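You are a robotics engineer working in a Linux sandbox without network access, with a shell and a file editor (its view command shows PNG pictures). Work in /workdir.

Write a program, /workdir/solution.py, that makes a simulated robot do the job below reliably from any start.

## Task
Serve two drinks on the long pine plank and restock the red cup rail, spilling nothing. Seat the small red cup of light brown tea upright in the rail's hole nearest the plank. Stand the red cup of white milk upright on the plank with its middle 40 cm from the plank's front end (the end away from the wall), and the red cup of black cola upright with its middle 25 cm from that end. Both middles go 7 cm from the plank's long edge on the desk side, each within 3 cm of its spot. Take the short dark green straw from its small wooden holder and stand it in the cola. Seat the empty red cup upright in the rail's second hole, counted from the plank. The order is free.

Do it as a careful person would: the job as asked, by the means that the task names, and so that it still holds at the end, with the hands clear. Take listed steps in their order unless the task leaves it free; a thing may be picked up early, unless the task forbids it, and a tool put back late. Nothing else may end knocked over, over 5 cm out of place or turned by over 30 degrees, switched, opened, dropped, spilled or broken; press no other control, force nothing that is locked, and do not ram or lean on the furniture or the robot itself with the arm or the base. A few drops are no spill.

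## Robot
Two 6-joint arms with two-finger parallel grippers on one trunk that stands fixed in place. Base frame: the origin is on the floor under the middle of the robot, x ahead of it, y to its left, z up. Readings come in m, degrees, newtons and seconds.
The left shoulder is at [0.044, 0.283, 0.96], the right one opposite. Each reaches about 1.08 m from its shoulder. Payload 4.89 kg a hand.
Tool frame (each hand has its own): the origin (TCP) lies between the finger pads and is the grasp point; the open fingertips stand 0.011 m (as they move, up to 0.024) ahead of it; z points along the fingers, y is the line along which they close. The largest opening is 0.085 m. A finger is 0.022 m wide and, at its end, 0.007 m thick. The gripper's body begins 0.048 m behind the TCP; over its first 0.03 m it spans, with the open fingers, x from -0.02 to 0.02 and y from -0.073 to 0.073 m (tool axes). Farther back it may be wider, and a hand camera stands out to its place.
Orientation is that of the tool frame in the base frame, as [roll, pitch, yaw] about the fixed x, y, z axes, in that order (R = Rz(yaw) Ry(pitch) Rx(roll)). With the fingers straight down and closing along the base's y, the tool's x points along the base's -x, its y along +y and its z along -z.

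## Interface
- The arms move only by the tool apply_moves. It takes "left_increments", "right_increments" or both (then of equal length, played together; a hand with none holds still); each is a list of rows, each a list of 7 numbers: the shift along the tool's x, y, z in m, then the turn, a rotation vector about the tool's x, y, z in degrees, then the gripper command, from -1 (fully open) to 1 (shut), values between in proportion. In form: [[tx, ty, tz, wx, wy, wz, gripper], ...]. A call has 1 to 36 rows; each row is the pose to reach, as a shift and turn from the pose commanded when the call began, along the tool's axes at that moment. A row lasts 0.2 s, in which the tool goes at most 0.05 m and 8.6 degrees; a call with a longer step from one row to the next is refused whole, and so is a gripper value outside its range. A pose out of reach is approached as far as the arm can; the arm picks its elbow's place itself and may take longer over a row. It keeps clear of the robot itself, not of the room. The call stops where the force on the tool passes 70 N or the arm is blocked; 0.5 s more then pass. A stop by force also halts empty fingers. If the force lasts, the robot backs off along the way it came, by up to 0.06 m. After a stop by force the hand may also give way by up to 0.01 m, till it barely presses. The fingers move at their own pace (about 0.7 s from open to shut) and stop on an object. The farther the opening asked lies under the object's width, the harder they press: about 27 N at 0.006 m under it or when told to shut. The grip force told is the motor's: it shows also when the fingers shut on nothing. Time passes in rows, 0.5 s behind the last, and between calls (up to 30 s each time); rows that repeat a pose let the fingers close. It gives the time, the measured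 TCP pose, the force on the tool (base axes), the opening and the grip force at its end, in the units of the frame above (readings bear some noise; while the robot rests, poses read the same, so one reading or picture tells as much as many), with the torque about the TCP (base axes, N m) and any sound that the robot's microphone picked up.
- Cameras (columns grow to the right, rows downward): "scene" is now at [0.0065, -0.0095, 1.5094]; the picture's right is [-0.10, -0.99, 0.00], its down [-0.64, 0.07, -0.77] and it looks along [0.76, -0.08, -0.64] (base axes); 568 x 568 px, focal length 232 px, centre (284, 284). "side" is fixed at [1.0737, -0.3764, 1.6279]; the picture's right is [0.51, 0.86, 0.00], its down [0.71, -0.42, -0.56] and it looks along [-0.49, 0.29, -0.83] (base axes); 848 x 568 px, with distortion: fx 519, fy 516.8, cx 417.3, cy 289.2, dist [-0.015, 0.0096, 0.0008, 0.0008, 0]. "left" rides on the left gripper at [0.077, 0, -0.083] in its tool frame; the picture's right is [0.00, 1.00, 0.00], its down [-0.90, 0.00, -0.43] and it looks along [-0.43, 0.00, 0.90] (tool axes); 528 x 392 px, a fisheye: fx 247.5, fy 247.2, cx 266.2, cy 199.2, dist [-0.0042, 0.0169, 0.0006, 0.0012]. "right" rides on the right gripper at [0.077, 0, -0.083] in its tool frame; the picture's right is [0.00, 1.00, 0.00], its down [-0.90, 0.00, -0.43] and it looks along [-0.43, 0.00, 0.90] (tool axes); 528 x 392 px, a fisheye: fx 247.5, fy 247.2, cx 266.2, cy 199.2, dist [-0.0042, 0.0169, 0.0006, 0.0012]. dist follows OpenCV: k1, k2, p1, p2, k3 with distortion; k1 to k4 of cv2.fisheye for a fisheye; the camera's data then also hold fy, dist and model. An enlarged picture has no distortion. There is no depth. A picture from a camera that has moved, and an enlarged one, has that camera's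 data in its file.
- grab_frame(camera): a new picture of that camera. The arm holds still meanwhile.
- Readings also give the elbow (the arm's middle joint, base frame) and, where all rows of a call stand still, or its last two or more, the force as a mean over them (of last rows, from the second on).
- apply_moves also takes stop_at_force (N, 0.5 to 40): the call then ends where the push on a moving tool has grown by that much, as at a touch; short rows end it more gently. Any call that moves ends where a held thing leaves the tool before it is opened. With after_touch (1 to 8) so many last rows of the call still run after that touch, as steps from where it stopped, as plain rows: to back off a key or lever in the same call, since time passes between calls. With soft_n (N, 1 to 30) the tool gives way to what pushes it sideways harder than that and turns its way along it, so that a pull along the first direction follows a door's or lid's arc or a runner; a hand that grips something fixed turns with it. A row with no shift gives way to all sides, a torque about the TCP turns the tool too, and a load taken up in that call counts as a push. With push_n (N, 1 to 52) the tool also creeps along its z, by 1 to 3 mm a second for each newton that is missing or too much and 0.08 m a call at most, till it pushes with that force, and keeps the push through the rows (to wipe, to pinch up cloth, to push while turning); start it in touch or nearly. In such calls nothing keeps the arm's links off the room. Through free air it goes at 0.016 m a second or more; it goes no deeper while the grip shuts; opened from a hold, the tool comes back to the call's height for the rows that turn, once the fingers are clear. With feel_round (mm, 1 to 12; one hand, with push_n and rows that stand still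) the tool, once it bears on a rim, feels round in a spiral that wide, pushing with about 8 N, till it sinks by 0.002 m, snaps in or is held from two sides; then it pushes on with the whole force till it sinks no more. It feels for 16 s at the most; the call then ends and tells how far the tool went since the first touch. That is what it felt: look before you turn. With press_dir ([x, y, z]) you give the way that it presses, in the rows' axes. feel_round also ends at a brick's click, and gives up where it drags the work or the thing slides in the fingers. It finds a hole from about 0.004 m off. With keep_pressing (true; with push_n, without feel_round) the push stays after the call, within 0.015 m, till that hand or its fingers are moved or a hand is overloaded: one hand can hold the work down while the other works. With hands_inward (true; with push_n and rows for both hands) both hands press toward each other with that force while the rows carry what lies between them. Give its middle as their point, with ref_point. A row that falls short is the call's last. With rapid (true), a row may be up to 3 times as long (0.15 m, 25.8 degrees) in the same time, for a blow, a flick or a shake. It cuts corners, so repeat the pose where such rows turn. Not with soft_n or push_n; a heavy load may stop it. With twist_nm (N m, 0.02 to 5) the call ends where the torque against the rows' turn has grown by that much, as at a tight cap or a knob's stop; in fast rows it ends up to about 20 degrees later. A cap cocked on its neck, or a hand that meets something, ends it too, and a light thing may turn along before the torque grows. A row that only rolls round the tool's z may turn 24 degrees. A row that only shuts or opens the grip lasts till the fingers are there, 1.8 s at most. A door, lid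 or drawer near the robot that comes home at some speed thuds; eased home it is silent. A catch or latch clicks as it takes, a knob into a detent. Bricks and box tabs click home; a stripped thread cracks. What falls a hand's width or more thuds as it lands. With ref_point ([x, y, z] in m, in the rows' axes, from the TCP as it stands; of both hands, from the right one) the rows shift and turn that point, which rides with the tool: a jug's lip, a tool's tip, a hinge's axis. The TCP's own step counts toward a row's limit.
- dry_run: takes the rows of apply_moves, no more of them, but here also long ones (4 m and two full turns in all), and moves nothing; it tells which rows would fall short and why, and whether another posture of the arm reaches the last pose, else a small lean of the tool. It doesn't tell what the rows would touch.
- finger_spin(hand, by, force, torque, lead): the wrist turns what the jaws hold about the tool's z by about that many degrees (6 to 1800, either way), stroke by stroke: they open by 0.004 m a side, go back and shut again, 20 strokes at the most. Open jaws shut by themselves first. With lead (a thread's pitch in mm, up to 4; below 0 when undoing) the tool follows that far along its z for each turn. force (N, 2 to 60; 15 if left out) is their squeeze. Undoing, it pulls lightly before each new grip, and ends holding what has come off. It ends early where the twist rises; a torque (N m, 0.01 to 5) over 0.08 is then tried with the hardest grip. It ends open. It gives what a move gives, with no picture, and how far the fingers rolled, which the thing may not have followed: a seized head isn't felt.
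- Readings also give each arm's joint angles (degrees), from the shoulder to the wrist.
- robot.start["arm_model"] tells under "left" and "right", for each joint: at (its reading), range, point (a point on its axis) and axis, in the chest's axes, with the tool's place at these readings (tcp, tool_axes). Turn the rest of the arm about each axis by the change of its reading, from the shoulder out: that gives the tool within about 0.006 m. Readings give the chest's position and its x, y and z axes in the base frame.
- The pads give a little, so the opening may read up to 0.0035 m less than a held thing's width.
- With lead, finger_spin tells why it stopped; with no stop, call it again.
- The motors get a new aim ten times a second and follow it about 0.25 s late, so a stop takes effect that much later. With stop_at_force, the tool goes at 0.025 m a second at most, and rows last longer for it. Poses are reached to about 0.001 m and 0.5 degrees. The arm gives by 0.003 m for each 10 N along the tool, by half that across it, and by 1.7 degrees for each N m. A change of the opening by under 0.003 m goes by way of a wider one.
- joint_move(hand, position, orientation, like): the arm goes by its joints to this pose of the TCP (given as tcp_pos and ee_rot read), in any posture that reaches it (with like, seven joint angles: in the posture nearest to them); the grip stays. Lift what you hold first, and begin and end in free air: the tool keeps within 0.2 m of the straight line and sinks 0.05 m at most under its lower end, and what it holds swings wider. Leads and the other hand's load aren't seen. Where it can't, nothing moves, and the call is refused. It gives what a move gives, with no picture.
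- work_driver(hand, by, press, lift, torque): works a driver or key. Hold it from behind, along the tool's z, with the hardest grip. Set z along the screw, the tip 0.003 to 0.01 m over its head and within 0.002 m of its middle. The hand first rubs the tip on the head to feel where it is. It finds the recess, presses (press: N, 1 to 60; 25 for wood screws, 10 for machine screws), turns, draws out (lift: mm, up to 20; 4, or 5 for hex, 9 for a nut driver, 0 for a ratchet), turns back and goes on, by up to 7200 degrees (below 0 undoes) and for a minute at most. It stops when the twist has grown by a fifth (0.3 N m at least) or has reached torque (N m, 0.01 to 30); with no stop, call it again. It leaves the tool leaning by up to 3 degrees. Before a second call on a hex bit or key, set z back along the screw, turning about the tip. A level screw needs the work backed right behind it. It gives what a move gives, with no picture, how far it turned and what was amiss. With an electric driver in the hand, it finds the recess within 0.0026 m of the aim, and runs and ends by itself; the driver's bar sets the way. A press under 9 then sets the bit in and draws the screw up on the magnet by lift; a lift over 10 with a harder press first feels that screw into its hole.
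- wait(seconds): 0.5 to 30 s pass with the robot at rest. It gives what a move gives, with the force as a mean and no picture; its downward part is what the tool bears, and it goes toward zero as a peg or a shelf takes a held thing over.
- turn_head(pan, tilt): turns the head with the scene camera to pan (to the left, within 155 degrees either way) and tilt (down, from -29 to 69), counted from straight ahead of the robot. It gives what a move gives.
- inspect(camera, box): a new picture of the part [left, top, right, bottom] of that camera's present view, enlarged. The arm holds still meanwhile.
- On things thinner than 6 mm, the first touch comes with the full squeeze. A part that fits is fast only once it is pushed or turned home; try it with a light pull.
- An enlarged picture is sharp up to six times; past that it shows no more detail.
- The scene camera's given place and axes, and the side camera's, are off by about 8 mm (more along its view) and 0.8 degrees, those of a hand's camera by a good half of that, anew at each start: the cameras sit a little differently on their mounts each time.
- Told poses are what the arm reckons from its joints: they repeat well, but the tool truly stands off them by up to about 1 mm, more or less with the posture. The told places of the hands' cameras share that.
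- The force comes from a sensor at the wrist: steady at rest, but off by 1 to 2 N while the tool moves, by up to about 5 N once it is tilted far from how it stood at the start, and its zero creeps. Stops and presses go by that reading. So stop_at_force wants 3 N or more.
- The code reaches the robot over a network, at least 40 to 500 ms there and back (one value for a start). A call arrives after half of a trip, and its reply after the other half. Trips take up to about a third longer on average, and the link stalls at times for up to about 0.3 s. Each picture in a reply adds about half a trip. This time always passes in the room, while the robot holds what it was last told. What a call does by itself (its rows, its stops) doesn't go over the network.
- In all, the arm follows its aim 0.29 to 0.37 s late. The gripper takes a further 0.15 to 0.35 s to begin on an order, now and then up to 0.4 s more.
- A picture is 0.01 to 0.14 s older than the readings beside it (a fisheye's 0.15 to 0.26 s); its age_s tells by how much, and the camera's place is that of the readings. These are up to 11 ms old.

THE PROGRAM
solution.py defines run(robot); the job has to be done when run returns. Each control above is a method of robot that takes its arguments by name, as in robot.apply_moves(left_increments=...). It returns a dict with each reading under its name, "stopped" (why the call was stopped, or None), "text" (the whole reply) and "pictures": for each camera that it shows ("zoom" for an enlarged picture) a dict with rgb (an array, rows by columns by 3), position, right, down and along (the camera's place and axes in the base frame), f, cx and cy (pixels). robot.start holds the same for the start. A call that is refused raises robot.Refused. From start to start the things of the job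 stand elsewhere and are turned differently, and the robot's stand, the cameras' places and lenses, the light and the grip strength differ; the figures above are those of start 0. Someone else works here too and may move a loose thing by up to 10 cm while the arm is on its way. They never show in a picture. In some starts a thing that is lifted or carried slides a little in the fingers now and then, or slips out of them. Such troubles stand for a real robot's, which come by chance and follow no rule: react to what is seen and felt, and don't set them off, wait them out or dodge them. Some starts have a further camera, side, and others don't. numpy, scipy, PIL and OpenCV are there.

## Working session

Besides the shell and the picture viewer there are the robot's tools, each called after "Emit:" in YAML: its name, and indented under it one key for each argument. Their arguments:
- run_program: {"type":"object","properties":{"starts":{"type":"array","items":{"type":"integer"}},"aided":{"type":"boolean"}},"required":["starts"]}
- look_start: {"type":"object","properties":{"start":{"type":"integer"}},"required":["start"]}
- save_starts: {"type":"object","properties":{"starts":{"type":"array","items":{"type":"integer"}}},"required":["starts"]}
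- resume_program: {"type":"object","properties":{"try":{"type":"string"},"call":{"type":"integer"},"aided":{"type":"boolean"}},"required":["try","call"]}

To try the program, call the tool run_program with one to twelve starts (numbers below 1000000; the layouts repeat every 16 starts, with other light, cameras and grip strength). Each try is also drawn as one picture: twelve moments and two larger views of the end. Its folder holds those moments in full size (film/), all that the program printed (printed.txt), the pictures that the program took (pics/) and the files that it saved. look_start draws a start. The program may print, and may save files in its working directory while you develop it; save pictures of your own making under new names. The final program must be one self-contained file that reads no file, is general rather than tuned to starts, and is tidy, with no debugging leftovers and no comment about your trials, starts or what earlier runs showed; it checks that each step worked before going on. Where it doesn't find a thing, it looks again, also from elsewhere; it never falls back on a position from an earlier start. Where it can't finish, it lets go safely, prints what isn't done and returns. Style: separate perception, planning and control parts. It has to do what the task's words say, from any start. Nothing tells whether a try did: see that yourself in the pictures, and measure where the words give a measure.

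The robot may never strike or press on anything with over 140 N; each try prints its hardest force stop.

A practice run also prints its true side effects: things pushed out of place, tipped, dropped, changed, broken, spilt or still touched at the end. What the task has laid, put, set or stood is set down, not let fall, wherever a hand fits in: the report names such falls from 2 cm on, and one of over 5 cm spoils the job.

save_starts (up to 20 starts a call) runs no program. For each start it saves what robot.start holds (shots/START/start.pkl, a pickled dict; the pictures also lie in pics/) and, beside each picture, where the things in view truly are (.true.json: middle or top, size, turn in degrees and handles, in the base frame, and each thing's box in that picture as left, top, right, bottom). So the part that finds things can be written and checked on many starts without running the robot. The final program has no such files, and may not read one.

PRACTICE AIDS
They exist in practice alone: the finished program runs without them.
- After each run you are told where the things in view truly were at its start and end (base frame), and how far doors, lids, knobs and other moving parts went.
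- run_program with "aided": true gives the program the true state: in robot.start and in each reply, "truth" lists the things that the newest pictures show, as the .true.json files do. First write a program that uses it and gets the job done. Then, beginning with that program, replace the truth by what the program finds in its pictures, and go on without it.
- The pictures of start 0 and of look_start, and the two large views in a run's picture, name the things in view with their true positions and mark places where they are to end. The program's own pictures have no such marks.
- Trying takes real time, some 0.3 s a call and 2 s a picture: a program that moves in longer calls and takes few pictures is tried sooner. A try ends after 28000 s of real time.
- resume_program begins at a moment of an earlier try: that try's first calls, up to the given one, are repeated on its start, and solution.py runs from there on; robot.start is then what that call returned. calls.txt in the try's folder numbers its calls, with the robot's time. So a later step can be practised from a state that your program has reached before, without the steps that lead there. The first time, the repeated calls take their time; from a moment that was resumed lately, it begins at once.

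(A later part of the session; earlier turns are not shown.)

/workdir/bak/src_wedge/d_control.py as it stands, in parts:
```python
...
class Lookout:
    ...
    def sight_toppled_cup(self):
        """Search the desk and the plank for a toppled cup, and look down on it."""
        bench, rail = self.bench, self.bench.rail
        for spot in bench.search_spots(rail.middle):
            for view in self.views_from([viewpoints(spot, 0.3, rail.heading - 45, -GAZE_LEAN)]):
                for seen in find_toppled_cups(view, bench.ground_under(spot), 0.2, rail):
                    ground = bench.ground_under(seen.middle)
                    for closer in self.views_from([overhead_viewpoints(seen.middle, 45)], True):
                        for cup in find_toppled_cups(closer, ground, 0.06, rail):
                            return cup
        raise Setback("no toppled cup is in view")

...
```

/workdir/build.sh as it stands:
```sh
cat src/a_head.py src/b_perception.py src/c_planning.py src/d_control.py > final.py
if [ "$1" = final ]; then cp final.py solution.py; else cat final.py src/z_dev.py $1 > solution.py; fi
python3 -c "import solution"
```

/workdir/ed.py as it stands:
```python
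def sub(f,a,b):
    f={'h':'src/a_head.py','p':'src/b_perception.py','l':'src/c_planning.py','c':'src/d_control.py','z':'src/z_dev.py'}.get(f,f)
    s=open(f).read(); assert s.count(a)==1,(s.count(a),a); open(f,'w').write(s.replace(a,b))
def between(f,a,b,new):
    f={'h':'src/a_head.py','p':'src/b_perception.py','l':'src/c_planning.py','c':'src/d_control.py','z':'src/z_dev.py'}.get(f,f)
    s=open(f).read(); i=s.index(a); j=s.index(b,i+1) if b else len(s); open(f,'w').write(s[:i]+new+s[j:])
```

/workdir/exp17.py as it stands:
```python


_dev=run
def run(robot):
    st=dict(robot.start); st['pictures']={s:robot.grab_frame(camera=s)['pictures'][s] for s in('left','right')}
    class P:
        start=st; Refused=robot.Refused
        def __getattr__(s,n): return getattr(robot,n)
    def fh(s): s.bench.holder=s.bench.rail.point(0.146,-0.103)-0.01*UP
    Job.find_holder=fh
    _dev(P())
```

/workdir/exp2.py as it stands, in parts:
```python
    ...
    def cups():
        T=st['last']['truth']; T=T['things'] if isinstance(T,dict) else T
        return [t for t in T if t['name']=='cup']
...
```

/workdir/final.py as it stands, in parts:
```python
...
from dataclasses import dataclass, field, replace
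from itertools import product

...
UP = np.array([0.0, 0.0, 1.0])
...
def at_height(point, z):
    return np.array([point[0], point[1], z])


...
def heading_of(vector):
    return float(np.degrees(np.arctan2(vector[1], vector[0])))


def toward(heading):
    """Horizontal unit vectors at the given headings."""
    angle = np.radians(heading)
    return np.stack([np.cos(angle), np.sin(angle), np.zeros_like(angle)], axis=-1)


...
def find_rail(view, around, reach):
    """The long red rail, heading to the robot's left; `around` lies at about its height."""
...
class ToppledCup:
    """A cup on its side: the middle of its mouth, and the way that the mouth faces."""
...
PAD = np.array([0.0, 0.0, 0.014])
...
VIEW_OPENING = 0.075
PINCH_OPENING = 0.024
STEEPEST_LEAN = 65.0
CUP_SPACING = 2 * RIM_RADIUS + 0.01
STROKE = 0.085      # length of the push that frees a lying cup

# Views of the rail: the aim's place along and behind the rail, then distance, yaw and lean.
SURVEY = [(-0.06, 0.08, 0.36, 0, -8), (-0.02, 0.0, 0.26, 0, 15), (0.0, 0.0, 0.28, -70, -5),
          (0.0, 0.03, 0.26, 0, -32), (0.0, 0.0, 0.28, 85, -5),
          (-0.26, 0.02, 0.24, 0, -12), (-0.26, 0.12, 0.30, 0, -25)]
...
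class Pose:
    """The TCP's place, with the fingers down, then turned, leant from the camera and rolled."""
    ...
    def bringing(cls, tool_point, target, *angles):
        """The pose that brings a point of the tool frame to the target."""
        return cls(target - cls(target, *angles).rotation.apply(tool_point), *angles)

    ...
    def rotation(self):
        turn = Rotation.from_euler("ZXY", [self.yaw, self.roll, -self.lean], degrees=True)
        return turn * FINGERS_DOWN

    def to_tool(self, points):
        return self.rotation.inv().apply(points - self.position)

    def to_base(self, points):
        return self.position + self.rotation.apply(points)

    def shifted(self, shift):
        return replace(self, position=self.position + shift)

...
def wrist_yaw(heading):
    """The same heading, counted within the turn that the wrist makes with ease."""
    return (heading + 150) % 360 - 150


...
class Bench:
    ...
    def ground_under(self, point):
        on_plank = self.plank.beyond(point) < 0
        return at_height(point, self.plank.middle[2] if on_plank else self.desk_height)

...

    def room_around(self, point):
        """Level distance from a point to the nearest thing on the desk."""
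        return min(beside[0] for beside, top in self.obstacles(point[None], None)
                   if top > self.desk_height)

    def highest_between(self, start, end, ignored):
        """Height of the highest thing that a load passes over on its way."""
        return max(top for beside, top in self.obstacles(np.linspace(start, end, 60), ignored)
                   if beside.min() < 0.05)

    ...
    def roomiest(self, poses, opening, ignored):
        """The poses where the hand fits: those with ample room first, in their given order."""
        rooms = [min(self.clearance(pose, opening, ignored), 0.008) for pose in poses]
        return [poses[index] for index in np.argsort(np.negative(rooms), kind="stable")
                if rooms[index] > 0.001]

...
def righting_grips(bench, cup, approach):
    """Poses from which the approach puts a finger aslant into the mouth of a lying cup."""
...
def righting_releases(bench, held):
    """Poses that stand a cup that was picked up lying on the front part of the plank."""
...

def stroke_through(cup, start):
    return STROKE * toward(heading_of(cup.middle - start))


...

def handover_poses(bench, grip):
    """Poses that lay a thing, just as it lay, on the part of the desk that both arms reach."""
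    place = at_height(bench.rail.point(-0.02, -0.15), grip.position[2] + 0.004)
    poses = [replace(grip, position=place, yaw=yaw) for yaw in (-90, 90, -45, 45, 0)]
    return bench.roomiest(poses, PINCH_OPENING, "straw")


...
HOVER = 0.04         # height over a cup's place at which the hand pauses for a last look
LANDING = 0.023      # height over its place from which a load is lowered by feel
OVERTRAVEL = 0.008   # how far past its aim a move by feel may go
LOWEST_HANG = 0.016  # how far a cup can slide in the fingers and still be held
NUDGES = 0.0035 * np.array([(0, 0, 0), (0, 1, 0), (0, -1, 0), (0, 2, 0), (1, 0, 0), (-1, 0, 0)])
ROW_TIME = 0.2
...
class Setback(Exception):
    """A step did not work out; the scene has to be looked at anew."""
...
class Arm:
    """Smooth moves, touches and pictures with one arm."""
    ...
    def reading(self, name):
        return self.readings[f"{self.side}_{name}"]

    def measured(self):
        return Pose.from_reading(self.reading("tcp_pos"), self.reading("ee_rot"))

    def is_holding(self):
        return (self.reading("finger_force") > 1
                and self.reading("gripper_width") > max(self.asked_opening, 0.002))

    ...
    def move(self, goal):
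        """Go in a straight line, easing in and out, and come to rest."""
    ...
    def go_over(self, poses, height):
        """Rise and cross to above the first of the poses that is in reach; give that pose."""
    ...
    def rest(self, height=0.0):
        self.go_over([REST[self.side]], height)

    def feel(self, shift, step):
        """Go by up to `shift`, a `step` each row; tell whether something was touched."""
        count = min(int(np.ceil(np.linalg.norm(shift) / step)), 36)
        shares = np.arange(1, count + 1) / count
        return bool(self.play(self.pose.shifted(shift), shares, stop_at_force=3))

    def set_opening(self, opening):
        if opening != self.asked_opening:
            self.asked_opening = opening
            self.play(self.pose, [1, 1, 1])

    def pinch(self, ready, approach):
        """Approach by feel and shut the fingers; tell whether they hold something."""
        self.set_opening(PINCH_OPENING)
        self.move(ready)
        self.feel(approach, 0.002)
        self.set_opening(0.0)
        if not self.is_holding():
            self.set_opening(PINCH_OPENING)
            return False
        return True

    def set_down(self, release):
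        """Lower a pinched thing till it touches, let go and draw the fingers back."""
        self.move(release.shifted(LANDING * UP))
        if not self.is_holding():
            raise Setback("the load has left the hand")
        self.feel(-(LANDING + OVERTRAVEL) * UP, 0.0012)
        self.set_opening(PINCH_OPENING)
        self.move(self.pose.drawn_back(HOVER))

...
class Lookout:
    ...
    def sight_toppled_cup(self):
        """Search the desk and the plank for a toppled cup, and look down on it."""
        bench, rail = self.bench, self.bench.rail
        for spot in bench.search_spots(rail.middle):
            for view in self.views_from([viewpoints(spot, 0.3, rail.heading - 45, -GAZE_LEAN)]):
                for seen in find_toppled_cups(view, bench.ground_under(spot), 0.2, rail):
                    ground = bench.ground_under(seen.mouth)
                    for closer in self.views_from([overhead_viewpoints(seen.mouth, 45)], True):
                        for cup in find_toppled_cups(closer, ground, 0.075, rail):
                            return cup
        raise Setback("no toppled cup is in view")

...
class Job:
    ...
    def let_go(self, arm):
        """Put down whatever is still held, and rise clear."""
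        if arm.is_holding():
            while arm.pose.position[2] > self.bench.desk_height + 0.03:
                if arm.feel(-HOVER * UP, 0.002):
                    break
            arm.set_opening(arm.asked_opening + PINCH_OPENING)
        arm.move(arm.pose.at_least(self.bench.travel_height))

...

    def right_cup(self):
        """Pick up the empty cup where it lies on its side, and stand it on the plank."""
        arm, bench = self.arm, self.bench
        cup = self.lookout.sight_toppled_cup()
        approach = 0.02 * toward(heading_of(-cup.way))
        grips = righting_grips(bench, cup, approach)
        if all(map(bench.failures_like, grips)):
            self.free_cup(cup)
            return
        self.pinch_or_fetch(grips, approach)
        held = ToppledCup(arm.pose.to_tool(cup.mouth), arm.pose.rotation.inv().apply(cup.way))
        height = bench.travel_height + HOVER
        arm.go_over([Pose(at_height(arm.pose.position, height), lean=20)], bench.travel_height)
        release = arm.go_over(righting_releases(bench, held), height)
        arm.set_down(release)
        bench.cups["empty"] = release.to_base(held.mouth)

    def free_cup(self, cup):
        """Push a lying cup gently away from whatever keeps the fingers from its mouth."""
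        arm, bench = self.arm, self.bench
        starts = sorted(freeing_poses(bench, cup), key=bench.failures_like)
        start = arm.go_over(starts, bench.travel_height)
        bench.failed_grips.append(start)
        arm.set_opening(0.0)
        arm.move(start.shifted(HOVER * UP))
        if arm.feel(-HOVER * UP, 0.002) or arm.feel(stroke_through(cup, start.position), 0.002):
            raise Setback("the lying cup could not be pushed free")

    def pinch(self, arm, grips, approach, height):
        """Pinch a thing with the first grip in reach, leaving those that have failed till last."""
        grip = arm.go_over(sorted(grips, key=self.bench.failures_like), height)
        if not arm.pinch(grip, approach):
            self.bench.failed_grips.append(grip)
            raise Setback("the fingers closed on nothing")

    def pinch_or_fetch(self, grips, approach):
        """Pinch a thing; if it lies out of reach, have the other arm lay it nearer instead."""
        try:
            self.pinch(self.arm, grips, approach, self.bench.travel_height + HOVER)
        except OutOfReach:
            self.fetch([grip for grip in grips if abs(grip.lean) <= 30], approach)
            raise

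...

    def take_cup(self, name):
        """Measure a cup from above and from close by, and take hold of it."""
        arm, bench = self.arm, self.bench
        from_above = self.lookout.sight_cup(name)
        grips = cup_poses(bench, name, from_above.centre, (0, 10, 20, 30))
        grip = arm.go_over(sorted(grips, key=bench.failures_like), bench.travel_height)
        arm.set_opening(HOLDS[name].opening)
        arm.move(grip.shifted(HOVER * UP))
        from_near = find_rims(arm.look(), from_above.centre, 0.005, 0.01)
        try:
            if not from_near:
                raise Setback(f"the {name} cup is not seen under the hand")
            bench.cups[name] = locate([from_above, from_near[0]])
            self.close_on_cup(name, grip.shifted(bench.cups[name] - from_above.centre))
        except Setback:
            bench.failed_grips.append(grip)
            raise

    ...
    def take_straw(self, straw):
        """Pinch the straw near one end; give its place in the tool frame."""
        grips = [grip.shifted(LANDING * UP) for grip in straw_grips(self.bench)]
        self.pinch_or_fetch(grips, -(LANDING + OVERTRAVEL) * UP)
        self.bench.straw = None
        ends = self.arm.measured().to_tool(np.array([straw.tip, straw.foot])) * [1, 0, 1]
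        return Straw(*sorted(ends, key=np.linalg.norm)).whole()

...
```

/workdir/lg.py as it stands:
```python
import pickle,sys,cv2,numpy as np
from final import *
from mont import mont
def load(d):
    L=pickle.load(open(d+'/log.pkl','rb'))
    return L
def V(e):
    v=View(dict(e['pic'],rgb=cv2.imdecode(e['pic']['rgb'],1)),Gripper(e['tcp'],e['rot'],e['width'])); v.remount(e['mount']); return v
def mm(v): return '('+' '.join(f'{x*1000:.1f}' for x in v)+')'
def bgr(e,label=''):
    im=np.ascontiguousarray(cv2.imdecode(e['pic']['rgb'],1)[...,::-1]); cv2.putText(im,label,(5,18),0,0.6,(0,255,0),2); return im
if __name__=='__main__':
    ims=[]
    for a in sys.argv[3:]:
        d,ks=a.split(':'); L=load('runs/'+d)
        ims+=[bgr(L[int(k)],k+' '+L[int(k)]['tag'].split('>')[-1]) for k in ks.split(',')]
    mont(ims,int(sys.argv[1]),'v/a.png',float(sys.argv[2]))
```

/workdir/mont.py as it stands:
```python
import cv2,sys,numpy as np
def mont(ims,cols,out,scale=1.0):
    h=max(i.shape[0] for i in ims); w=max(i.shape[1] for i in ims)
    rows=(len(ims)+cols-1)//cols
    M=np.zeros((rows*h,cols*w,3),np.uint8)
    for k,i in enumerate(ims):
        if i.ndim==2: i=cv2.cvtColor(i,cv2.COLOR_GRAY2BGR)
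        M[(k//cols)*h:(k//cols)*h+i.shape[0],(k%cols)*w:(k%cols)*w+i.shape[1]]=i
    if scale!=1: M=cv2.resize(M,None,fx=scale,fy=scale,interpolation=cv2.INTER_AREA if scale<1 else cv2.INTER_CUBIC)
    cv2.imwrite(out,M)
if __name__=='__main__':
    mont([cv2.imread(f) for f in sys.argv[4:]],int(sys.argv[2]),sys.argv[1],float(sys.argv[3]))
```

```bash
cd /workdir && grep -E "free_cup>feel|pinch>feel|Setback: the f" runs/055_start11/trace.txt | cut -c1-190 | head -30; echo; grep -E "free_cup>feel|pinch>feel|Setback: (the h|no)|dry.*pinch" runs/056_start12/trace.txt | cut -c1-170 | head -14; cat > top.py <<'E'
import pickle,cv2,numpy as np,sys
from PIL import Image, ImageDraw
L=[]
for d,n in zip(sys.argv[1::2],sys.argv[2::2]):
    L+=[l for l in pickle.load(open(f'runs/{d}/log.pkl','rb')) if 'sight_toppled' in l['tag'] and l['pic'].get('model')!='fisheye'][:int(n)]
o=Image.new('RGB',(1400,280*(-(-len(L)//5))))
for i,l in enumerate(L):
    im=Image.fromarray(cv2.imdecode(l['pic']['rgb'],1)); im.thumbnail((280,280)); o.paste(im,(280*(i%5),280*(i//5)))
o.save('v_top.png')
E
python3 top.py 055_start11 7 056_start12 3
```

```text
#56 565s serve_cup>right_cup>free_cup>feel (706.0 -91.7 792.7) w0.0 f33.3 F[-0.6, -0.6, -0.1] J[16, 44, 0, 82, 126, 89, 116]  
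#57 573s serve_cup>right_cup>free_cup>feel (622.6 -77.0 793.1) w0.0 f32.5 F[0.5, 0.8, -0.2] J[19, 37, 0, 95, 132, 89, 119]  
#144 674s pinch_or_fetch>pinch>pinch>feel (567.0 222.4 828.3) w24.0 f0.1 F[0.0, 0.1, -0.7] J[41, 46, 0, 78, 145, 86, -10]  
#186 739s pinch_or_fetch>pinch>pinch>feel (559.6 -121.6 838.5) w24.4 f0.1 F[1.0, 0.1, -1.4] J[1, 28, 0, 131, 182, 50, -55]  
Setback: the fingers closed on nothing.
#265 826s pinch_or_fetch>pinch>pinch>feel (559.3 -122.6 838.7) w24.4 f0.0 F[0.6, 0.0, -1.3] J[0, 27, 0, 130, 180, 49, 122]  
Setback: the fingers closed on nothing.
#344 910s pinch_or_fetch>pinch>pinch>feel (602.6 -123.0 842.1) w24.4 f0.0 F[0.0, -0.7, 0.2] J[14, 27, 0, 103, 132, 85, -73]  
Setback: the fingers closed on nothing.
#421 993s pinch_or_fetch>pinch>pinch>feel (602.9 -125.9 842.1) w24.0 f0.2 F[-0.1, -0.6, -1.2] J[9, 26, 0, 107, 136, 74, 101]  
Setback: the fingers closed on nothing.
#503 1086s serve_cup>right_cup>free_cup>feel (585.0 -141.7 848.5) w0.0 f32.8 F[-0.5, 0.1, -0.1] J[15, 25, 0, 105, 130, 90, -160]  
#504 1094s serve_cup>right_cup>free_cup>feel (592.0 -56.9 848.8) w0.0 f33.1 F[0.3, -0.7, -0.1] J[22, 30, 0, 96, 126, 90, -152]  
#578 1172s serve_cup>right_cup>free_cup>feel (580.9 -141.0 848.9) w0.0 f31.3 F[0.5, 0.4, -0.2] J[15, 24, 0, 105, 130, 89, 24]  
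#579 1179s serve_cup>right_cup>free_cup>feel (595.9 -56.9 848.8) w0.0 f32.1 F[-0.3, -0.1, 0.0] J[22, 31, 0, 95, 126, 89, 31]  

#74 613s serve_cup>right_cup>free_cup>feel (818.3 -90.4 793.4) w0.0 f20.9 F[-0.6, 1.5, 0.3] J[14, 57, 0, 56, 113, 90, -90]  
#75 621s serve_cup>right_cup>free_cup>feel (901.0 -69.0 793.6) w0.0 f20.9 F[-0.6, 1.7, -0.4] J[14, 75, 0, 20, 95, 90, -90]  
Setback: the hand did not get where it was sent.
#121 696s pinch_or_fetch>pinch>pinch>feel (616.1 223.0 828.9) w23.5 f0.1 F[-1.6, 1.4, 0.1] J[39, 50, 0, 71, 141, 86, -9]  
  dry right_cup>pinch_or_fetch>pinch>can_reach right hand would fall short: row 2, 3, 4, 5 (row 2: joint 3 at its end (1 is at the shoulder); short
  dry right_cup>pinch_or_fetch>pinch>can_reach right hand would fall short: row 2, 3, 4, 5 (row 2: joint 3 at its end (1 is at the shoulder); short
  dry right_cup>pinch_or_fetch>pinch>can_reach right hand would fall short: row 2, 3, 4, 5 (row 2: joint 3 at its end (1 is at the shoulder); short
  dry right_cup>pinch_or_fetch>pinch>can_reach right hand would fall short: row 3, 4, 5 (row 3: joint 3 at its end (1 is at the shoulder); short by
  dry right_cup>pinch_or_fetch>pinch>can_reach right hand would fall short: row 2, 3, 4, 5 (row 2: joint 3 at its end (1 is at the shoulder); short
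  dry right_cup>pinch_or_fetch>pinch>can_reach right hand would fall short: row 2, 3, 4, 5 (row 2: joint 3 at its end (1 is at the shoulder); short
  dry right_cup>pinch_or_fetch>pinch>can_reach right hand would fall short: row 3, 4, 5 (row 3: joint 3 at its end (1 is at the shoulder); short by
  dry pinch_or_fetch>fetch>pinch>can_reach left hand would fall short: row 4, 5 (row 4: joint 3 at its end (1 is at the shoulder); short by 0.0
  dry pinch_or_fetch>fetch>pinch>can_reach left hand would fall short: row 4, 5 (row 4: joint 3 at its end (1 is at the shoulder); short by 0.0
  dry pinch_or_fetch>fetch>pinch>can_reach left hand would fall short: row 4, 5 (row 4: joint 3 at its end (1 is at the shoulder); short by 0.0
```

View /workdir/v_top.png

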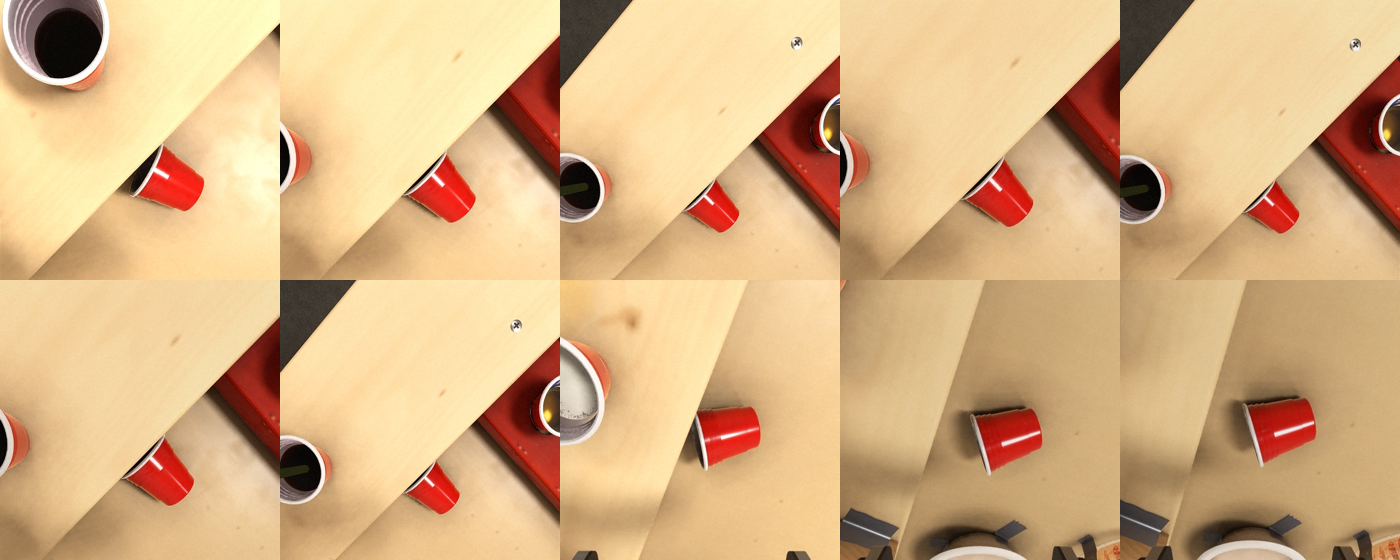

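```bash
cd /workdir && python3 - <<'E'
from ed import *
between('l','def stroke_through','def handover_poses','''def clasping_grips(bench, cup):
    """Poses with a finger on either side of a lying cup, near its stiff bottom."""
    poses = [Pose.bringing(PAD, cup.mouth - 0.033 * cup.way,
                           wrist_yaw(heading_of(cup.way) + turn + skew), lean)
             for skew, lean, turn in product((0, 15, -15), (0, 20, -20), (0, 180))]
    return bench.roomiest(poses, CLASP_OPENING, None)


''')
between('l','STROKE = ','\n\n# Views of the rail','@@')
sub('l','\n@@','')
sub('l','PINCH_OPENING = 0.024\n','CLASP_OPENING = 0.06\nPINCH_OPENING = 0.024\n')
between('l','    def room_around','    def highest_between','')
sub('c','''    def set_down(self, release):
        """Lower a pinched thing till''','''    def clasp(self, ready, approach):
        """Approach by feel and narrow the fingers till they bear lightly; tell whether they do."""
        self.set_opening(CLASP_OPENING)
        self.move(ready)
        if not self.feel(approach, 0.002):
            while not self.is_holding() and self.asked_opening > PINCH_OPENING:
                self.set_opening(self.asked_opening - CLASP_STEP)
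        return self.is_holding()

    def set_down(self, release):
        """Lower a held thing till''')
sub('c','''0.0012)
        self.set_opening(PINCH_OPENING)
        self.move(self.pose.drawn_back''','''0.0012)
        self.loosen()
        self.move(self.pose.drawn_back''')
sub('c','''    def pinch(self, ready, approach):''','''    def loosen(self):
        self.set_opening(self.asked_opening + PINCH_OPENING)

    def pinch(self, ready, approach):''')
sub('c','arm.set_opening(arm.asked_opening + PINCH_OPENING)','arm.loosen()')
sub('c','NUDGES =','CLASP_STEP = 0.0031  # the least that the fingers close by without opening first\nNUDGES =')
sub('c','ground = bench.ground_under(seen.mouth)','ground = bench.ground_under(seen.middle)')
between('c','    def right_cup','    def take_cup','''    def right_cup(self):
        """Pick up the empty cup where it lies on its side, and stand it on the plank."""
        arm, bench = self.arm, self.bench
        cup = self.lookout.sight_toppled_cup()
        try:
            held = self.take_toppled_cup(cup)
        except OutOfReach:
            self.free_cup(cup)
            held = self.take_toppled_cup(self.lookout.sight_toppled_cup())
        height = bench.travel_height + HOVER
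        arm.go_over([Pose(at_height(arm.pose.position, height), lean=20)], bench.travel_height)
        release = arm.go_over(righting_releases(bench, held), height)
        arm.set_down(release)
        bench.cups["empty"] = release.to_base(held.mouth)

    def take_toppled_cup(self, cup):
        """Pinch a lying cup by its wall; give its place in the tool frame."""
        arm, bench = self.arm, self.bench
        approach = 0.02 * toward(heading_of(-cup.way))
        grips = filterfalse(bench.failures_like, righting_grips(bench, cup, approach))
        self.seize(arm, Arm.pinch, grips, approach, bench.travel_height + HOVER)
        return ToppledCup(arm.pose.to_tool(cup.mouth), arm.pose.rotation.inv().apply(cup.way))

    def free_cup(self, cup):
        """Fetch a lying cup whose mouth cannot be got at, with whichever arm reaches it."""
        grips = [grip.shifted(HOVER * UP) for grip in clasping_grips(self.bench, cup)]
        try:
            self.fetch(self.arm, Arm.clasp, grips, -HOVER * UP)
        except OutOfReach:
            self.fetch(self.helper, Arm.clasp, grips, -HOVER * UP)

    def seize(self, arm, close, grips, approach, height):
        """Close on a thing with the first grip in reach; those that have failed come last."""
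        grip = arm.go_over(sorted(grips, key=self.bench.failures_like), height)
        if not close(arm, grip, approach):
            self.bench.failed_grips.append(grip)
            raise Setback("the fingers closed on nothing")

    def fetch(self, arm, close, grips, approach):
        """Pick up a lying thing and lay it on the open part of the desk."""
        bench, height = self.bench, self.bench.travel_height
        if arm is self.helper:
            self.arm.rest(height)
        try:
            self.seize(arm, close, grips, approach, height)
            arm.set_down(arm.go_over(handover_poses(bench, arm.pose), height))
            bench.failed_grips.clear()
        finally:
            self.let_go(arm)
            self.helper.rest()

''')
sub('c','''        self.pinch_or_fetch(grips, -(LANDING + OVERTRAVEL) * UP)
        self.bench.straw = None
        ends = self.arm.measured()''','''        descent = -(LANDING + OVERTRAVEL) * UP
        try:
            self.seize(self.arm, Arm.pinch, grips, descent, self.bench.travel_height + HOVER)
        except OutOfReach:
            steep_grips = [grip for grip in grips if abs(grip.lean) <= 30]
            self.fetch(self.helper, Arm.pinch, steep_grips, descent)
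            raise
        self.bench.straw = None
        ends = self.arm.measured()''')
sub('h','from itertools import product','from itertools import filterfalse, product')
E
sh build.sh exp17.py; awk 'length>100' final.py; diff bak/final_run052.py final.py | grep -c '^[<>]'; grep -n -A12 "^WIDEST" final.py; grep -n "set_opening\|#3[0-9][0-9] " runs/050_start154/trace.txt | head -2 | cut -c1-100; tail -2 runs/048_start154/calls.txt
```

```text
124
542:WIDEST = 0.085
543-VIEW_OPENING = 0.075
544-CLASP_OPENING = 0.06
545-PINCH_OPENING = 0.024
546-STEEPEST_LEAN = 65.0
547-CUP_SPACING = 2 * RIM_RADIUS + 0.01
548-
549-# Views of the rail: the aim's place along and behind the rail, then distance, yaw and lean.
550-SURVEY = [(-0.06, 0.08, 0.36, 0, -8), (-0.02, 0.0, 0.26, 0, 15), (0.0, 0.0, 0.28, -70, -5),
551-          (0.0, 0.03, 0.26, 0, -32), (0.0, 0.0, 0.28, 85, -5),
552-          (-0.26, 0.02, 0.24, 0, -12), (-0.26, 0.12, 0.30, 0, -25)]
553-
554-
47:#57 981s serve_cup>right_cup>free_cup>set_opening (562.1 131.2 925.4) w0.0 f25.4 F[0.3, 0.8, 0.0]
55:#65 1006s serve>serve_cup>sight_spot>set_opening (518.4 84.3 910.6) w75.3 f0.0 F[0.7, 0.3, 0.5] J
549 873.5 s apply_moves
550 875.4 s apply_moves
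```

Emit:
resume_program:
  try: "051_start11"
  call: 303

```text
start 11: the program ran to its end; ended at 829 s after 211 calls; force stops 0; side effects: none; picture: runs/057_start11/film.png
truly, at the start (base frame, m): blue-marked cup middle [0.552, -0.151, 0.832], turned 0.0 degrees; fourth cup rail hole top [0.467, -0.065, 0.775], turned -90.0 degrees; cup middle [0.469, 0.028, 0.799], turned 10.0 degrees; serving plank top [0.7, -0.18, 0.808], turned -90.0 degrees; cup middle [0.463, 0.116, 0.799], turned -40.0 degrees; short stirring straw middle [0.571, 0.225, 0.791], turned -50.0 degrees; cup middle [0.626, 0.055, 0.774], turned 26.0 degrees; third cup rail hole top [0.469, 0.028, 0.775], turned -90.0 degrees; straw holder middle [0.568, 0.229, 0.764], turned -50.0 degrees; usb connector middle [0.788, 0.253, 0.755], turned -74.0 degrees; barrel connector middle [0.792, 0.298, 0.755], turned -115.0 degrees
truly, at the end (base frame, m): blue-marked cup middle [0.467, -0.066, 0.799], turned 0.0 degrees; fourth cup rail hole top [0.467, -0.065, 0.775], turned -90.0 degrees; cup middle [0.802, -0.181, 0.832], turned 11.0 degrees; serving plank top [0.7, -0.18, 0.808], turned -90.0 degrees; cup middle [0.652, -0.181, 0.832], turned -39.0 degrees; short stirring straw middle [0.651, -0.181, 0.847], turned -39.0 degrees; cup middle [0.468, 0.028, 0.799], turned -115.0 degrees; third cup rail hole top [0.469, 0.028, 0.775], turned -90.0 degrees
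truly, parts that move: tripod head knob turns from 0 (shut) to 270 (open) degrees: 0 at the start, 0 to 0 on the way, 0 at the end; tripod head plate turns from 0 (shut) to 180 (open) degrees: 0 at the start, 0 to 0 on the way, 0 at the end
Setback: the milk cup already stands on the spot.
All done.
```

Emit:
resume_program:
  try: "051_start12"
  call: 313

```text
start 12: the program ran to its end; ended at 906 s after 240 calls; force stops 0; side effects: none; picture: runs/058_start12/film.png
truly, at the start (base frame, m): blue-marked cup middle [0.587, -0.209, 0.832], turned -142.0 degrees; fourth cup rail hole top [0.517, -0.065, 0.775], turned -90.0 degrees; cup middle [0.519, 0.028, 0.799], turned 10.0 degrees; serving plank top [0.75, -0.18, 0.808], turned -90.0 degrees; cup middle [0.513, 0.116, 0.799], turned -40.0 degrees; short stirring straw middle [0.621, 0.225, 0.791], turned -50.0 degrees; cup middle [0.68, 0.082, 0.774], turned 46.0 degrees; third cup rail hole top [0.519, 0.028, 0.775], turned -90.0 degrees; straw holder middle [0.618, 0.229, 0.764], turned -50.0 degrees; usb connector middle [0.838, 0.253, 0.755], turned -74.0 degrees; barrel connector middle [0.842, 0.298, 0.755], turned -115.0 degrees
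truly, at the end (base frame, m): blue-marked cup middle [0.517, -0.066, 0.799], turned -142.0 degrees; fourth cup rail hole top [0.517, -0.065, 0.775], turned -90.0 degrees; cup middle [0.852, -0.18, 0.832], turned 11.0 degrees; serving plank top [0.75, -0.18, 0.808], turned -90.0 degrees; cup middle [0.702, -0.179, 0.832], turned -37.0 degrees; short stirring straw middle [0.701, -0.187, 0.843], turned -43.0 degrees; cup middle [0.52, 0.026, 0.799], turned 7.0 degrees; third cup rail hole top [0.519, 0.028, 0.775], turned -90.0 degrees
truly, parts that move: tripod head knob turns from 0 (shut) to 270 (open) degrees: 0 at the start, 0 to 0 on the way, 0 at the end; tripod head plate turns from 0 (shut) to 180 (open) degrees: 0 at the start, 0 to 0 on the way, 0 at the end
Setback: the milk cup already stands on the spot.
Setback: the empty cup is not seen under the hand.
All done.
```

```bash
cd /workdir && grep -hE "clasp|fetch>set_down" runs/057_start11/trace.txt runs/058_start12/trace.txt | sed 's/ J\[[^]]*\]//; s/fetch>//; s/free_cup>//' | cut -c1-130; grep -n -B12 "not seen under" runs/058_start12/trace.txt | cut -c1-140
```

```text
#56 560s seize>clasp>set_opening (654.8 -70.9 925.5) w60.4 f0.0 F[-0.4, 1.3, 0.4]  
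#57 562s seize>clasp>move (653.7 -70.8 819.6) w60.4 f0.1 F[0.3, 0.5, 0.8]  
#58 564s seize>clasp>move (654.6 -69.9 820.5) w60.4 f0.1 F[0.2, 0.5, 0.4]  
#59 568s seize>clasp>feel (655.0 -69.9 780.9) w60.4 f0.0 F[0.2, 0.3, 0.9]  
#60 570s seize>clasp>set_opening (655.0 -69.9 780.9) w57.1 f0.1 F[0.1, 0.2, 1.1]  
#61 572s seize>clasp>set_opening (655.0 -69.9 780.1) w54.4 f0.0 F[0.1, 1.0, 0.5]  
#62 573s seize>clasp>set_opening (655.0 -69.9 780.1) w51.2 f0.0 F[0.2, 1.3, 0.8]  
#63 575s seize>clasp>set_opening (655.0 -69.9 780.2) w47.3 f0.1 F[0.4, 1.1, 0.7]  
#64 577s seize>clasp>set_opening (655.0 -69.9 780.2) w44.4 f0.1 F[0.5, 1.2, 0.6]  
#65 579s seize>clasp>set_opening (655.0 -69.9 780.2) w41.3 f0.0 F[0.4, 1.0, 0.6]  
#66 580s seize>clasp>set_opening (655.0 -69.9 780.2) w38.4 f0.8 F[0.7, 1.2, 0.7]  
#67 582s seize>clasp>set_opening (655.1 -69.9 780.5) w36.7 f6.8 F[0.4, 1.0, 1.5]  
#71 590s set_down>move (619.1 65.4 807.4) w36.7 f6.6 F[0.5, 0.0, 0.7]  
#72 595s set_down>feel (619.0 65.5 786.8) w36.4 f5.9 F[0.1, 0.4, 0.4] STOP stopped in row 21 (right hand): the force on the tool c
#73 597s set_down>loosen>set_opening (619.0 65.5 787.0) w58.8 f0.1 F[0.2, 0.2, 0.8]  
#74 599s set_down>move (619.0 79.2 824.4) w58.8 f0.1 F[-0.4, 1.1, 0.2]  
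#70 606s seize>clasp>set_opening (851.8 -68.7 926.8) w60.5 f0.0 F[-0.5, 0.5, -0.1]  
#71 609s seize>clasp>move (852.0 -68.5 820.1) w60.5 f0.1 F[-0.5, 0.9, 0.9]  
#72 614s seize>clasp>feel (851.7 -68.8 780.0) w60.5 f0.0 F[-0.2, 1.2, 0.7]  
#73 615s seize>clasp>set_opening (851.7 -68.8 780.0) w57.2 f0.0 F[-0.3, 1.3, 0.4]  
#74 617s seize>clasp>set_opening (851.7 -68.8 780.0) w54.3 f0.0 F[-0.1, 0.8, 0.5]  
#75 619s seize>clasp>set_opening (851.7 -68.8 780.0) w51.3 f0.0 F[-0.2, 0.9, 0.5]  
#76 620s seize>clasp>set_opening (851.7 -68.8 780.0) w48.0 f0.0 F[-0.2, 0.6, 0.1]  
#77 622s seize>clasp>set_opening (851.7 -68.8 780.0) w45.1 f0.0 F[-0.4, 1.1, 0.2]  
#78 624s seize>clasp>set_opening (851.7 -68.8 780.0) w41.1 f0.0 F[-0.7, 1.2, 0.4]  
#79 626s seize>clasp>set_opening (851.7 -68.8 780.0) w38.5 f1.4 F[-0.9, 0.9, 0.2]  
#84 636s set_down>move (668.5 64.5 806.2) w38.7 f2.2 F[0.2, 0.8, 0.6]  
#85 641s set_down>feel (668.6 65.0 781.8) w38.5 f0.9 F[0.6, 1.2, -0.2] STOP stopped in row 23 (right hand): the force on the tool 
#86 643s set_down>loosen>set_opening (668.6 65.0 781.9) w62.5 f0.1 F[0.3, 1.3, 0.0]  
#87 645s set_down>move (668.7 78.5 818.6) w62.5 f0.1 F[0.8, 0.9, -0.1]  
98-#119 714s serve>serve_cup>sight_spot>move (518.1 86.3 911.8) w23.5 f0.1 F[-0.1, 1.2, 0.2] J[39, 35, 0, 76, 104, 99, -49]  
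99-#120 715s serve>serve_cup>sight_spot>move (518.1 86.2 910.1) w23.5 f0.1 F[-0.4, 1.5, 0.4] J[39, 35, 0, 76, 104, 99, -49]  
100-#121 717s serve>serve_cup>sight_spot>set_opening (518.1 86.0 910.1) w75.2 f0.1 F[0.4, 1.3, 0.4] J[39, 35, 0, 76, 104, 99, -49]  
101-  pic20 serve>serve_cup>sight_spot
102-#123 719s take_cup>sight_cup>identify>move (518.2 86.2 925.8) w75.2 f0.2 F[0.0, 1.3, -0.1] J[39, 34, 0, 75, 102, 99, -49]  
103-#125 723s take_cup>sight_cup>identify>move (570.6 -121.4 975.1) w75.2 f0.1 F[-0.4, 1.4, -0.1] J[21, 19, 0, 92, 107, 101, -67]  
104-  pic21 serve_cup>take_cup>sight_cup>identify
105-    contents_of empty(575.6 -181.3 856.1)
106-#128 726s serve>serve_cup>take_cup>move (555.4 -181.3 926.5) w75.2 f0.1 F[-1.0, 1.6, 0.2] J[12, 10, 0, 115, 136, 92, -77]  
107-#129 728s serve>serve_cup>take_cup>set_opening (555.4 -181.3 926.5) w23.5 f0.1 F[-1.0, 1.7, 0.0] J[12, 10, 0, 115, 136, 92, -77]  
108-#130 730s serve>serve_cup>take_cup>move (555.6 -181.2 899.1) w23.5 f0.0 F[-1.0, 1.3, -0.2] J[12, 13, 0, 117, 141, 92, -77]  
109-  pic22 serve>serve_cup>take_cup
110:Setback: the empty cup is not seen under the hand.
```

Emit:
resume_program:
  try: "048_start154"
  call: 550

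```text
start 154: the program ran to its end; ended at 1218 s after 168 calls; force stops 0; side effects: none; picture: runs/059_start154/film.png
truly, at the start (base frame, m): blue-marked cup middle [0.603, -0.131, 0.832], turned 95.0 degrees; fourth cup rail hole top [0.517, -0.065, 0.775], turned -90.0 degrees; cup middle [0.519, 0.028, 0.799], turned 10.0 degrees; serving plank top [0.75, -0.18, 0.808], turned -90.0 degrees; cup middle [0.513, 0.116, 0.799], turned -40.0 degrees; short stirring straw middle [0.621, 0.225, 0.791], turned -50.0 degrees; cup middle [0.752, 0.062, 0.774], turned 93.0 degrees; third cup rail hole top [0.519, 0.028, 0.775], turned -90.0 degrees; straw holder middle [0.618, 0.229, 0.764], turned -50.0 degrees
truly, at the end (base frame, m): blue-marked cup middle [0.518, -0.065, 0.799], turned 94.0 degrees; fourth cup rail hole top [0.517, -0.065, 0.775], turned -90.0 degrees; cup middle [0.852, -0.18, 0.832], turned 12.0 degrees; serving plank top [0.75, -0.18, 0.808], turned -90.0 degrees; cup middle [0.702, -0.18, 0.832], turned -38.0 degrees; short stirring straw middle [0.699, -0.187, 0.843], turned -47.0 degrees; cup middle [0.52, 0.027, 0.799], turned 176.0 degrees; third cup rail hole top [0.519, 0.028, 0.775], turned -90.0 degrees
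truly, parts that move: tripod head knob turns from 0 (shut) to 270 (open) degrees: 0 at the start, 0 to 0 on the way, 0 at the end; tripod head plate turns from 0 (shut) to 180 (open) degrees: 0 at the start, 0 to 0 on the way, 0 at the end
Setback: the milk cup already stands on the spot.
#66 1007s right_cup>free_cup>fetch>move (604.7 145.8 897.7) w36.5 f2.2 F[-0.3, 0.6, 0.7] J[36, 45, 0, 62, 107, 90, -162] STOP stopped in row 9 (right 
All done.
```

Emit:
resume_program:
  try: "053_start11"
  call: 376

```text
start 11: the program ran to its end; ended at 933 s after 205 calls; force stops 0; side effects: none; picture: runs/060_start11/film.png
truly, at the start (base frame, m): blue-marked cup middle [0.552, -0.151, 0.832], turned 0.0 degrees; fourth cup rail hole top [0.467, -0.065, 0.775], turned -90.0 degrees; cup middle [0.469, 0.028, 0.799], turned 10.0 degrees; serving plank top [0.7, -0.18, 0.808], turned -90.0 degrees; cup middle [0.463, 0.116, 0.799], turned -40.0 degrees; short stirring straw middle [0.571, 0.225, 0.791], turned -50.0 degrees; cup middle [0.626, 0.055, 0.774], turned 26.0 degrees; third cup rail hole top [0.469, 0.028, 0.775], turned -90.0 degrees; straw holder middle [0.568, 0.229, 0.764], turned -50.0 degrees; usb connector middle [0.788, 0.253, 0.755], turned -74.0 degrees; barrel connector middle [0.792, 0.298, 0.755], turned -115.0 degrees
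truly, at the end (base frame, m): blue-marked cup middle [0.467, -0.066, 0.799], turned 0.0 degrees; fourth cup rail hole top [0.467, -0.065, 0.775], turned -90.0 degrees; cup middle [0.802, -0.181, 0.832], turned 11.0 degrees; serving plank top [0.7, -0.18, 0.808], turned -90.0 degrees; cup middle [0.652, -0.181, 0.832], turned -39.0 degrees; short stirring straw middle [0.652, -0.18, 0.847], turned -40.0 degrees; cup middle [0.469, 0.028, 0.799], turned -141.0 degrees; third cup rail hole top [0.469, 0.028, 0.775], turned -90.0 degrees
truly, parts that move: tripod head knob turns from 0 (shut) to 270 (open) degrees: 0 at the start, 0 to 0 on the way, 0 at the end; tripod head plate turns from 0 (shut) to 180 (open) degrees: 0 at the start, 0 to 0 on the way, 0 at the end
Setback: the milk cup already stands on the spot.
All done.
```

Emit:
resume_program:
  try: "055_start11"
  call: 130

```text
start 11: the program ran to its end; ended at 469 s after 179 calls; force stops 0; side effects: none; picture: runs/061_start11/film.png
truly, at the start (base frame, m): blue-marked cup middle [0.552, -0.151, 0.832], turned 0.0 degrees; fourth cup rail hole top [0.467, -0.065, 0.775], turned -90.0 degrees; cup middle [0.469, 0.028, 0.799], turned 10.0 degrees; serving plank top [0.7, -0.18, 0.808], turned -90.0 degrees; cup middle [0.463, 0.116, 0.799], turned -40.0 degrees; short stirring straw middle [0.571, 0.225, 0.791], turned -50.0 degrees; cup middle [0.626, 0.055, 0.774], turned 26.0 degrees; third cup rail hole top [0.469, 0.028, 0.775], turned -90.0 degrees; straw holder middle [0.568, 0.229, 0.764], turned -50.0 degrees; usb connector middle [0.788, 0.253, 0.755], turned -74.0 degrees; barrel connector middle [0.792, 0.298, 0.755], turned -115.0 degrees
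truly, at the end (base frame, m): blue-marked cup middle [0.467, -0.066, 0.799], turned 0.0 degrees; fourth cup rail hole top [0.467, -0.065, 0.775], turned -90.0 degrees; cup middle [0.802, -0.181, 0.832], turned 11.0 degrees; serving plank top [0.7, -0.18, 0.808], turned -90.0 degrees; cup middle [0.652, -0.181, 0.832], turned -46.0 degrees; short stirring straw middle [0.654, -0.189, 0.843], turned -20.0 degrees; cup middle [0.468, 0.028, 0.799], turned 27.0 degrees; third cup rail hole top [0.469, 0.028, 0.775], turned -90.0 degrees
truly, parts that move: tripod head knob turns from 0 (shut) to 270 (open) degrees: 0 at the start, 0 to 0 on the way, 0 at the end; tripod head plate turns from 0 (shut) to 180 (open) degrees: 0 at the start, 0 to 0 on the way, 0 at the end
Setback: the milk cup already stands on the spot.
All done.
```

```bash
cd /workdir && grep -E "^#(6[4-9]|7[0-2]) " runs/059_start154/trace.txt | sed 's/ J\[[^]]*\]//' | cut -c1-170; python3 - <<'E'
from ed import *
sub('c','while not self.is_holding() and self.asked_opening > PINCH_OPENING:','while self.reading("finger_force") < 3 and self.asked_opening > PINCH_OPENING:')
E
sh build.sh exp17.py; python3 lg.py 2 1.0 058_start12:21,22
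```

```text
#64 1003s fetch>seize>clasp>set_opening (604.9 145.8 781.4) w38.3 f0.0 F[0.4, 0.3, 0.6]  
#65 1005s fetch>seize>clasp>set_opening (604.9 145.8 781.6) w37.3 f4.3 F[0.3, 0.5, 0.9]  
#66 1007s right_cup>free_cup>fetch>move (604.7 145.8 897.7) w36.5 f2.2 F[-0.3, 0.6, 0.7] STOP stopped in row 9 (right hand): the held thing left the tool; the comma 
#67 1010s right_cup>free_cup>fetch>move (604.6 146.1 925.4) w36.5 f2.3 F[0.7, 0.8, 0.3]  
#70 1016s right_cup>free_cup>fetch>move (671.1 64.1 925.3) w36.5 f3.0 F[0.3, 0.6, 0.7]  
#71 1019s free_cup>fetch>set_down>move (670.8 64.7 808.1) w36.5 f2.1 F[0.5, 1.0, 1.4]  
#72 1026s free_cup>fetch>set_down>feel (671.0 64.6 779.8) w35.9 f1.9 F[0.7, 0.3, 0.7] STOP stopped in row 26 (right hand): the force on the tool changed by as mu 
```

View /workdir/v/a.png

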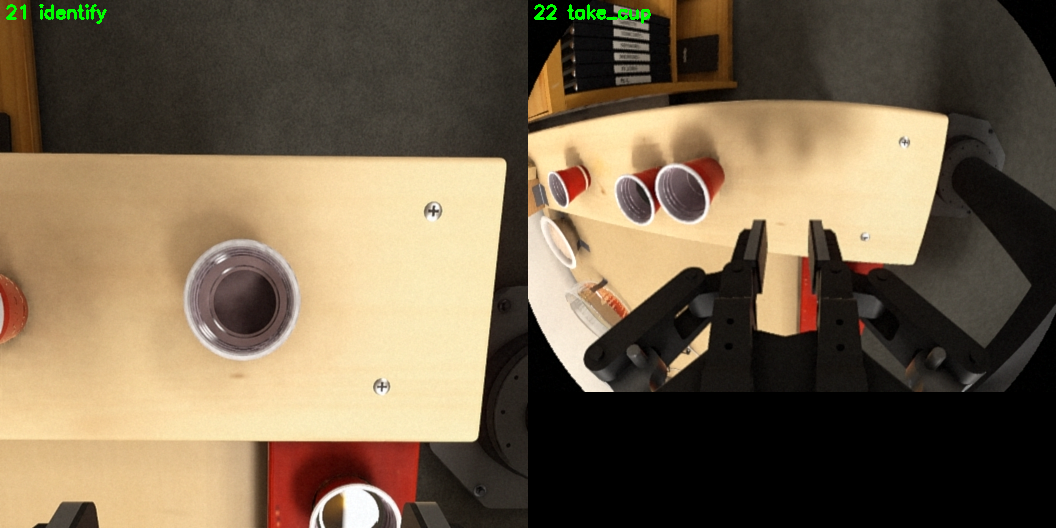

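Emit:
resume_program:
  try: "053_start11"
  call: 679

```text
start 11: the program ran to its end; ended at 1554 s after 718 calls; force stops 0; side effects: none; picture: runs/062_start11/film.png
truly, at the start (base frame, m): blue-marked cup middle [0.552, -0.151, 0.832], turned 0.0 degrees; fourth cup rail hole top [0.467, -0.065, 0.775], turned -90.0 degrees; cup middle [0.469, 0.028, 0.799], turned 10.0 degrees; serving plank top [0.7, -0.18, 0.808], turned -90.0 degrees; cup middle [0.463, 0.116, 0.799], turned -40.0 degrees; short stirring straw middle [0.571, 0.225, 0.791], turned -50.0 degrees; cup middle [0.626, 0.055, 0.774], turned 26.0 degrees; third cup rail hole top [0.469, 0.028, 0.775], turned -90.0 degrees; straw holder middle [0.568, 0.229, 0.764], turned -50.0 degrees; usb connector middle [0.788, 0.253, 0.755], turned -74.0 degrees; barrel connector middle [0.792, 0.298, 0.755], turned -115.0 degrees
truly, at the end (base frame, m): blue-marked cup middle [0.467, -0.066, 0.799], turned 0.0 degrees; fourth cup rail hole top [0.467, -0.065, 0.775], turned -90.0 degrees; cup middle [0.802, -0.181, 0.832], turned 11.0 degrees; serving plank top [0.7, -0.18, 0.808], turned -90.0 degrees; cup middle [0.652, -0.181, 0.832], turned -39.0 degrees; short stirring straw middle [0.652, -0.18, 0.847], turned -39.0 degrees; cup middle [0.547, -0.068, 0.77], turned -166.0 degrees; third cup rail hole top [0.469, 0.028, 0.775], turned -90.0 degrees
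truly, parts that move: tripod head knob turns from 0 (shut) to 270 (open) degrees: 0 at the start, 0 to 0 on the way, 0 at the end; tripod head plate turns from 0 (shut) to 180 (open) degrees: 0 at the start, 0 to 0 on the way, 0 at the end
Setback: the milk cup already stands on the spot.
Setback: no toppled cup is in view.
Setback: the empty cup is not standing anywhere in view.
Setback: no toppled cup is in view.
Setback: the empty cup is not standing anywhere in view.
Setback: no toppled cup is in view.
Setback: the empty cup is not standing anywhere in view.
Setback: no toppled cup is in view.
Setback: the empty cup is not standing anywhere in view.
Setback: no toppled cup is in view.
Setback: the empty cup is not standing anywhere in view.
Setback: no toppled cup is in view.
Setback: the empty cup is not standing anywhere in view.
Setback: no toppled cup is in view.
Setback: the empty cup is not standing anywhere in view.
Not done: empty.
```

Emit:
resume_program:
  try: "055_start11"
  call: 433

```text
start 11: the program ran to its end; ended at 988 s after 205 calls; force stops 0; side effects: none; picture: runs/063_start11/film.png
truly, at the start (base frame, m): blue-marked cup middle [0.552, -0.151, 0.832], turned 0.0 degrees; fourth cup rail hole top [0.467, -0.065, 0.775], turned -90.0 degrees; cup middle [0.469, 0.028, 0.799], turned 10.0 degrees; serving plank top [0.7, -0.18, 0.808], turned -90.0 degrees; cup middle [0.463, 0.116, 0.799], turned -40.0 degrees; short stirring straw middle [0.571, 0.225, 0.791], turned -50.0 degrees; cup middle [0.626, 0.055, 0.774], turned 26.0 degrees; third cup rail hole top [0.469, 0.028, 0.775], turned -90.0 degrees; straw holder middle [0.568, 0.229, 0.764], turned -50.0 degrees; usb connector middle [0.788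, 0.253, 0.755], turned -74.0 degrees; barrel connector middle [0.792, 0.298, 0.755], turned -115.0 degrees
truly, at the end (base frame, m): blue-marked cup middle [0.467, -0.066, 0.799], turned 0.0 degrees; fourth cup rail hole top [0.467, -0.065, 0.775], turned -90.0 degrees; cup middle [0.802, -0.181, 0.832], turned 11.0 degrees; serving plank top [0.7, -0.18, 0.808], turned -90.0 degrees; cup middle [0.652, -0.181, 0.832], turned -39.0 degrees; short stirring straw middle [0.651, -0.181, 0.847], turned -39.0 degrees; cup middle [0.469, 0.027, 0.799], turned -69.0 degrees; third cup rail hole top [0.469, 0.028, 0.775], turned -90.0 degrees
truly, parts that move: tripod head knob turns from 0 (shut) to 270 (open) degrees: 0 at the start, 0 to 0 on the way, 0 at the end; tripod head plate turns from 0 (shut) to 180 (open) degrees: 0 at the start, 0 to 0 on the way, 0 at the end
Setback: the milk cup already stands on the spot.
All done.
```

```bash
cd /workdir && python3 - <<'E'
from lg import *
for d in ('062_start11','063_start11'):
    L=load('runs/'+d); print(d,find_rail(V(L[0]),np.array([0.47,0.08,0.787]),0.35))
E
grep -l "fetch" exp*.py; grep -l "fetch>pinch>pinch\|fetch>set_down" runs/*/trace.txt | head -20; cat exp12.py | head -40
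```

```text
062_start11 Board(middle=array([0.50062501, 0.08175001, 0.787     ]), heading=90.0, length=0.3815000057220459, width=0.13824999332427979)
063_start11 Board(middle=array([0.47525001, 0.08175001, 0.787     ]), heading=90.0, length=0.3815000057220459, width=0.08749997615814209)
runs/039_start4/trace.txt
runs/039_start6/trace.txt
runs/039_start8/trace.txt
runs/047_start144/trace.txt
runs/047_start146/trace.txt
runs/047_start147/trace.txt
runs/047_start148/trace.txt
runs/049_start12/trace.txt
runs/049_start3/trace.txt
runs/049_start5/trace.txt
runs/049_start8/trace.txt
runs/050_start154/trace.txt
runs/051_start11/trace.txt
runs/051_start12/trace.txt
runs/051_start3/trace.txt
runs/053_start11/trace.txt
runs/054_start12/trace.txt
runs/055_start11/trace.txt
runs/056_start12/trace.txt
runs/057_start11/trace.txt


_cp=cup_poses
def cup_poses(bench,name,place,leans):
    r=_cp(bench,name,place,leans)
    if name=='empty' and len(leans)>1:
        print('RAIL',bench.rail,'holder',bench.holder,'place',place)
        print('POSES',[(int(p.yaw),int(p.lean),round(1000*bench.clearance(p,HOLDS[name].opening,name),1)) for p in r[:9]])
    return r
```

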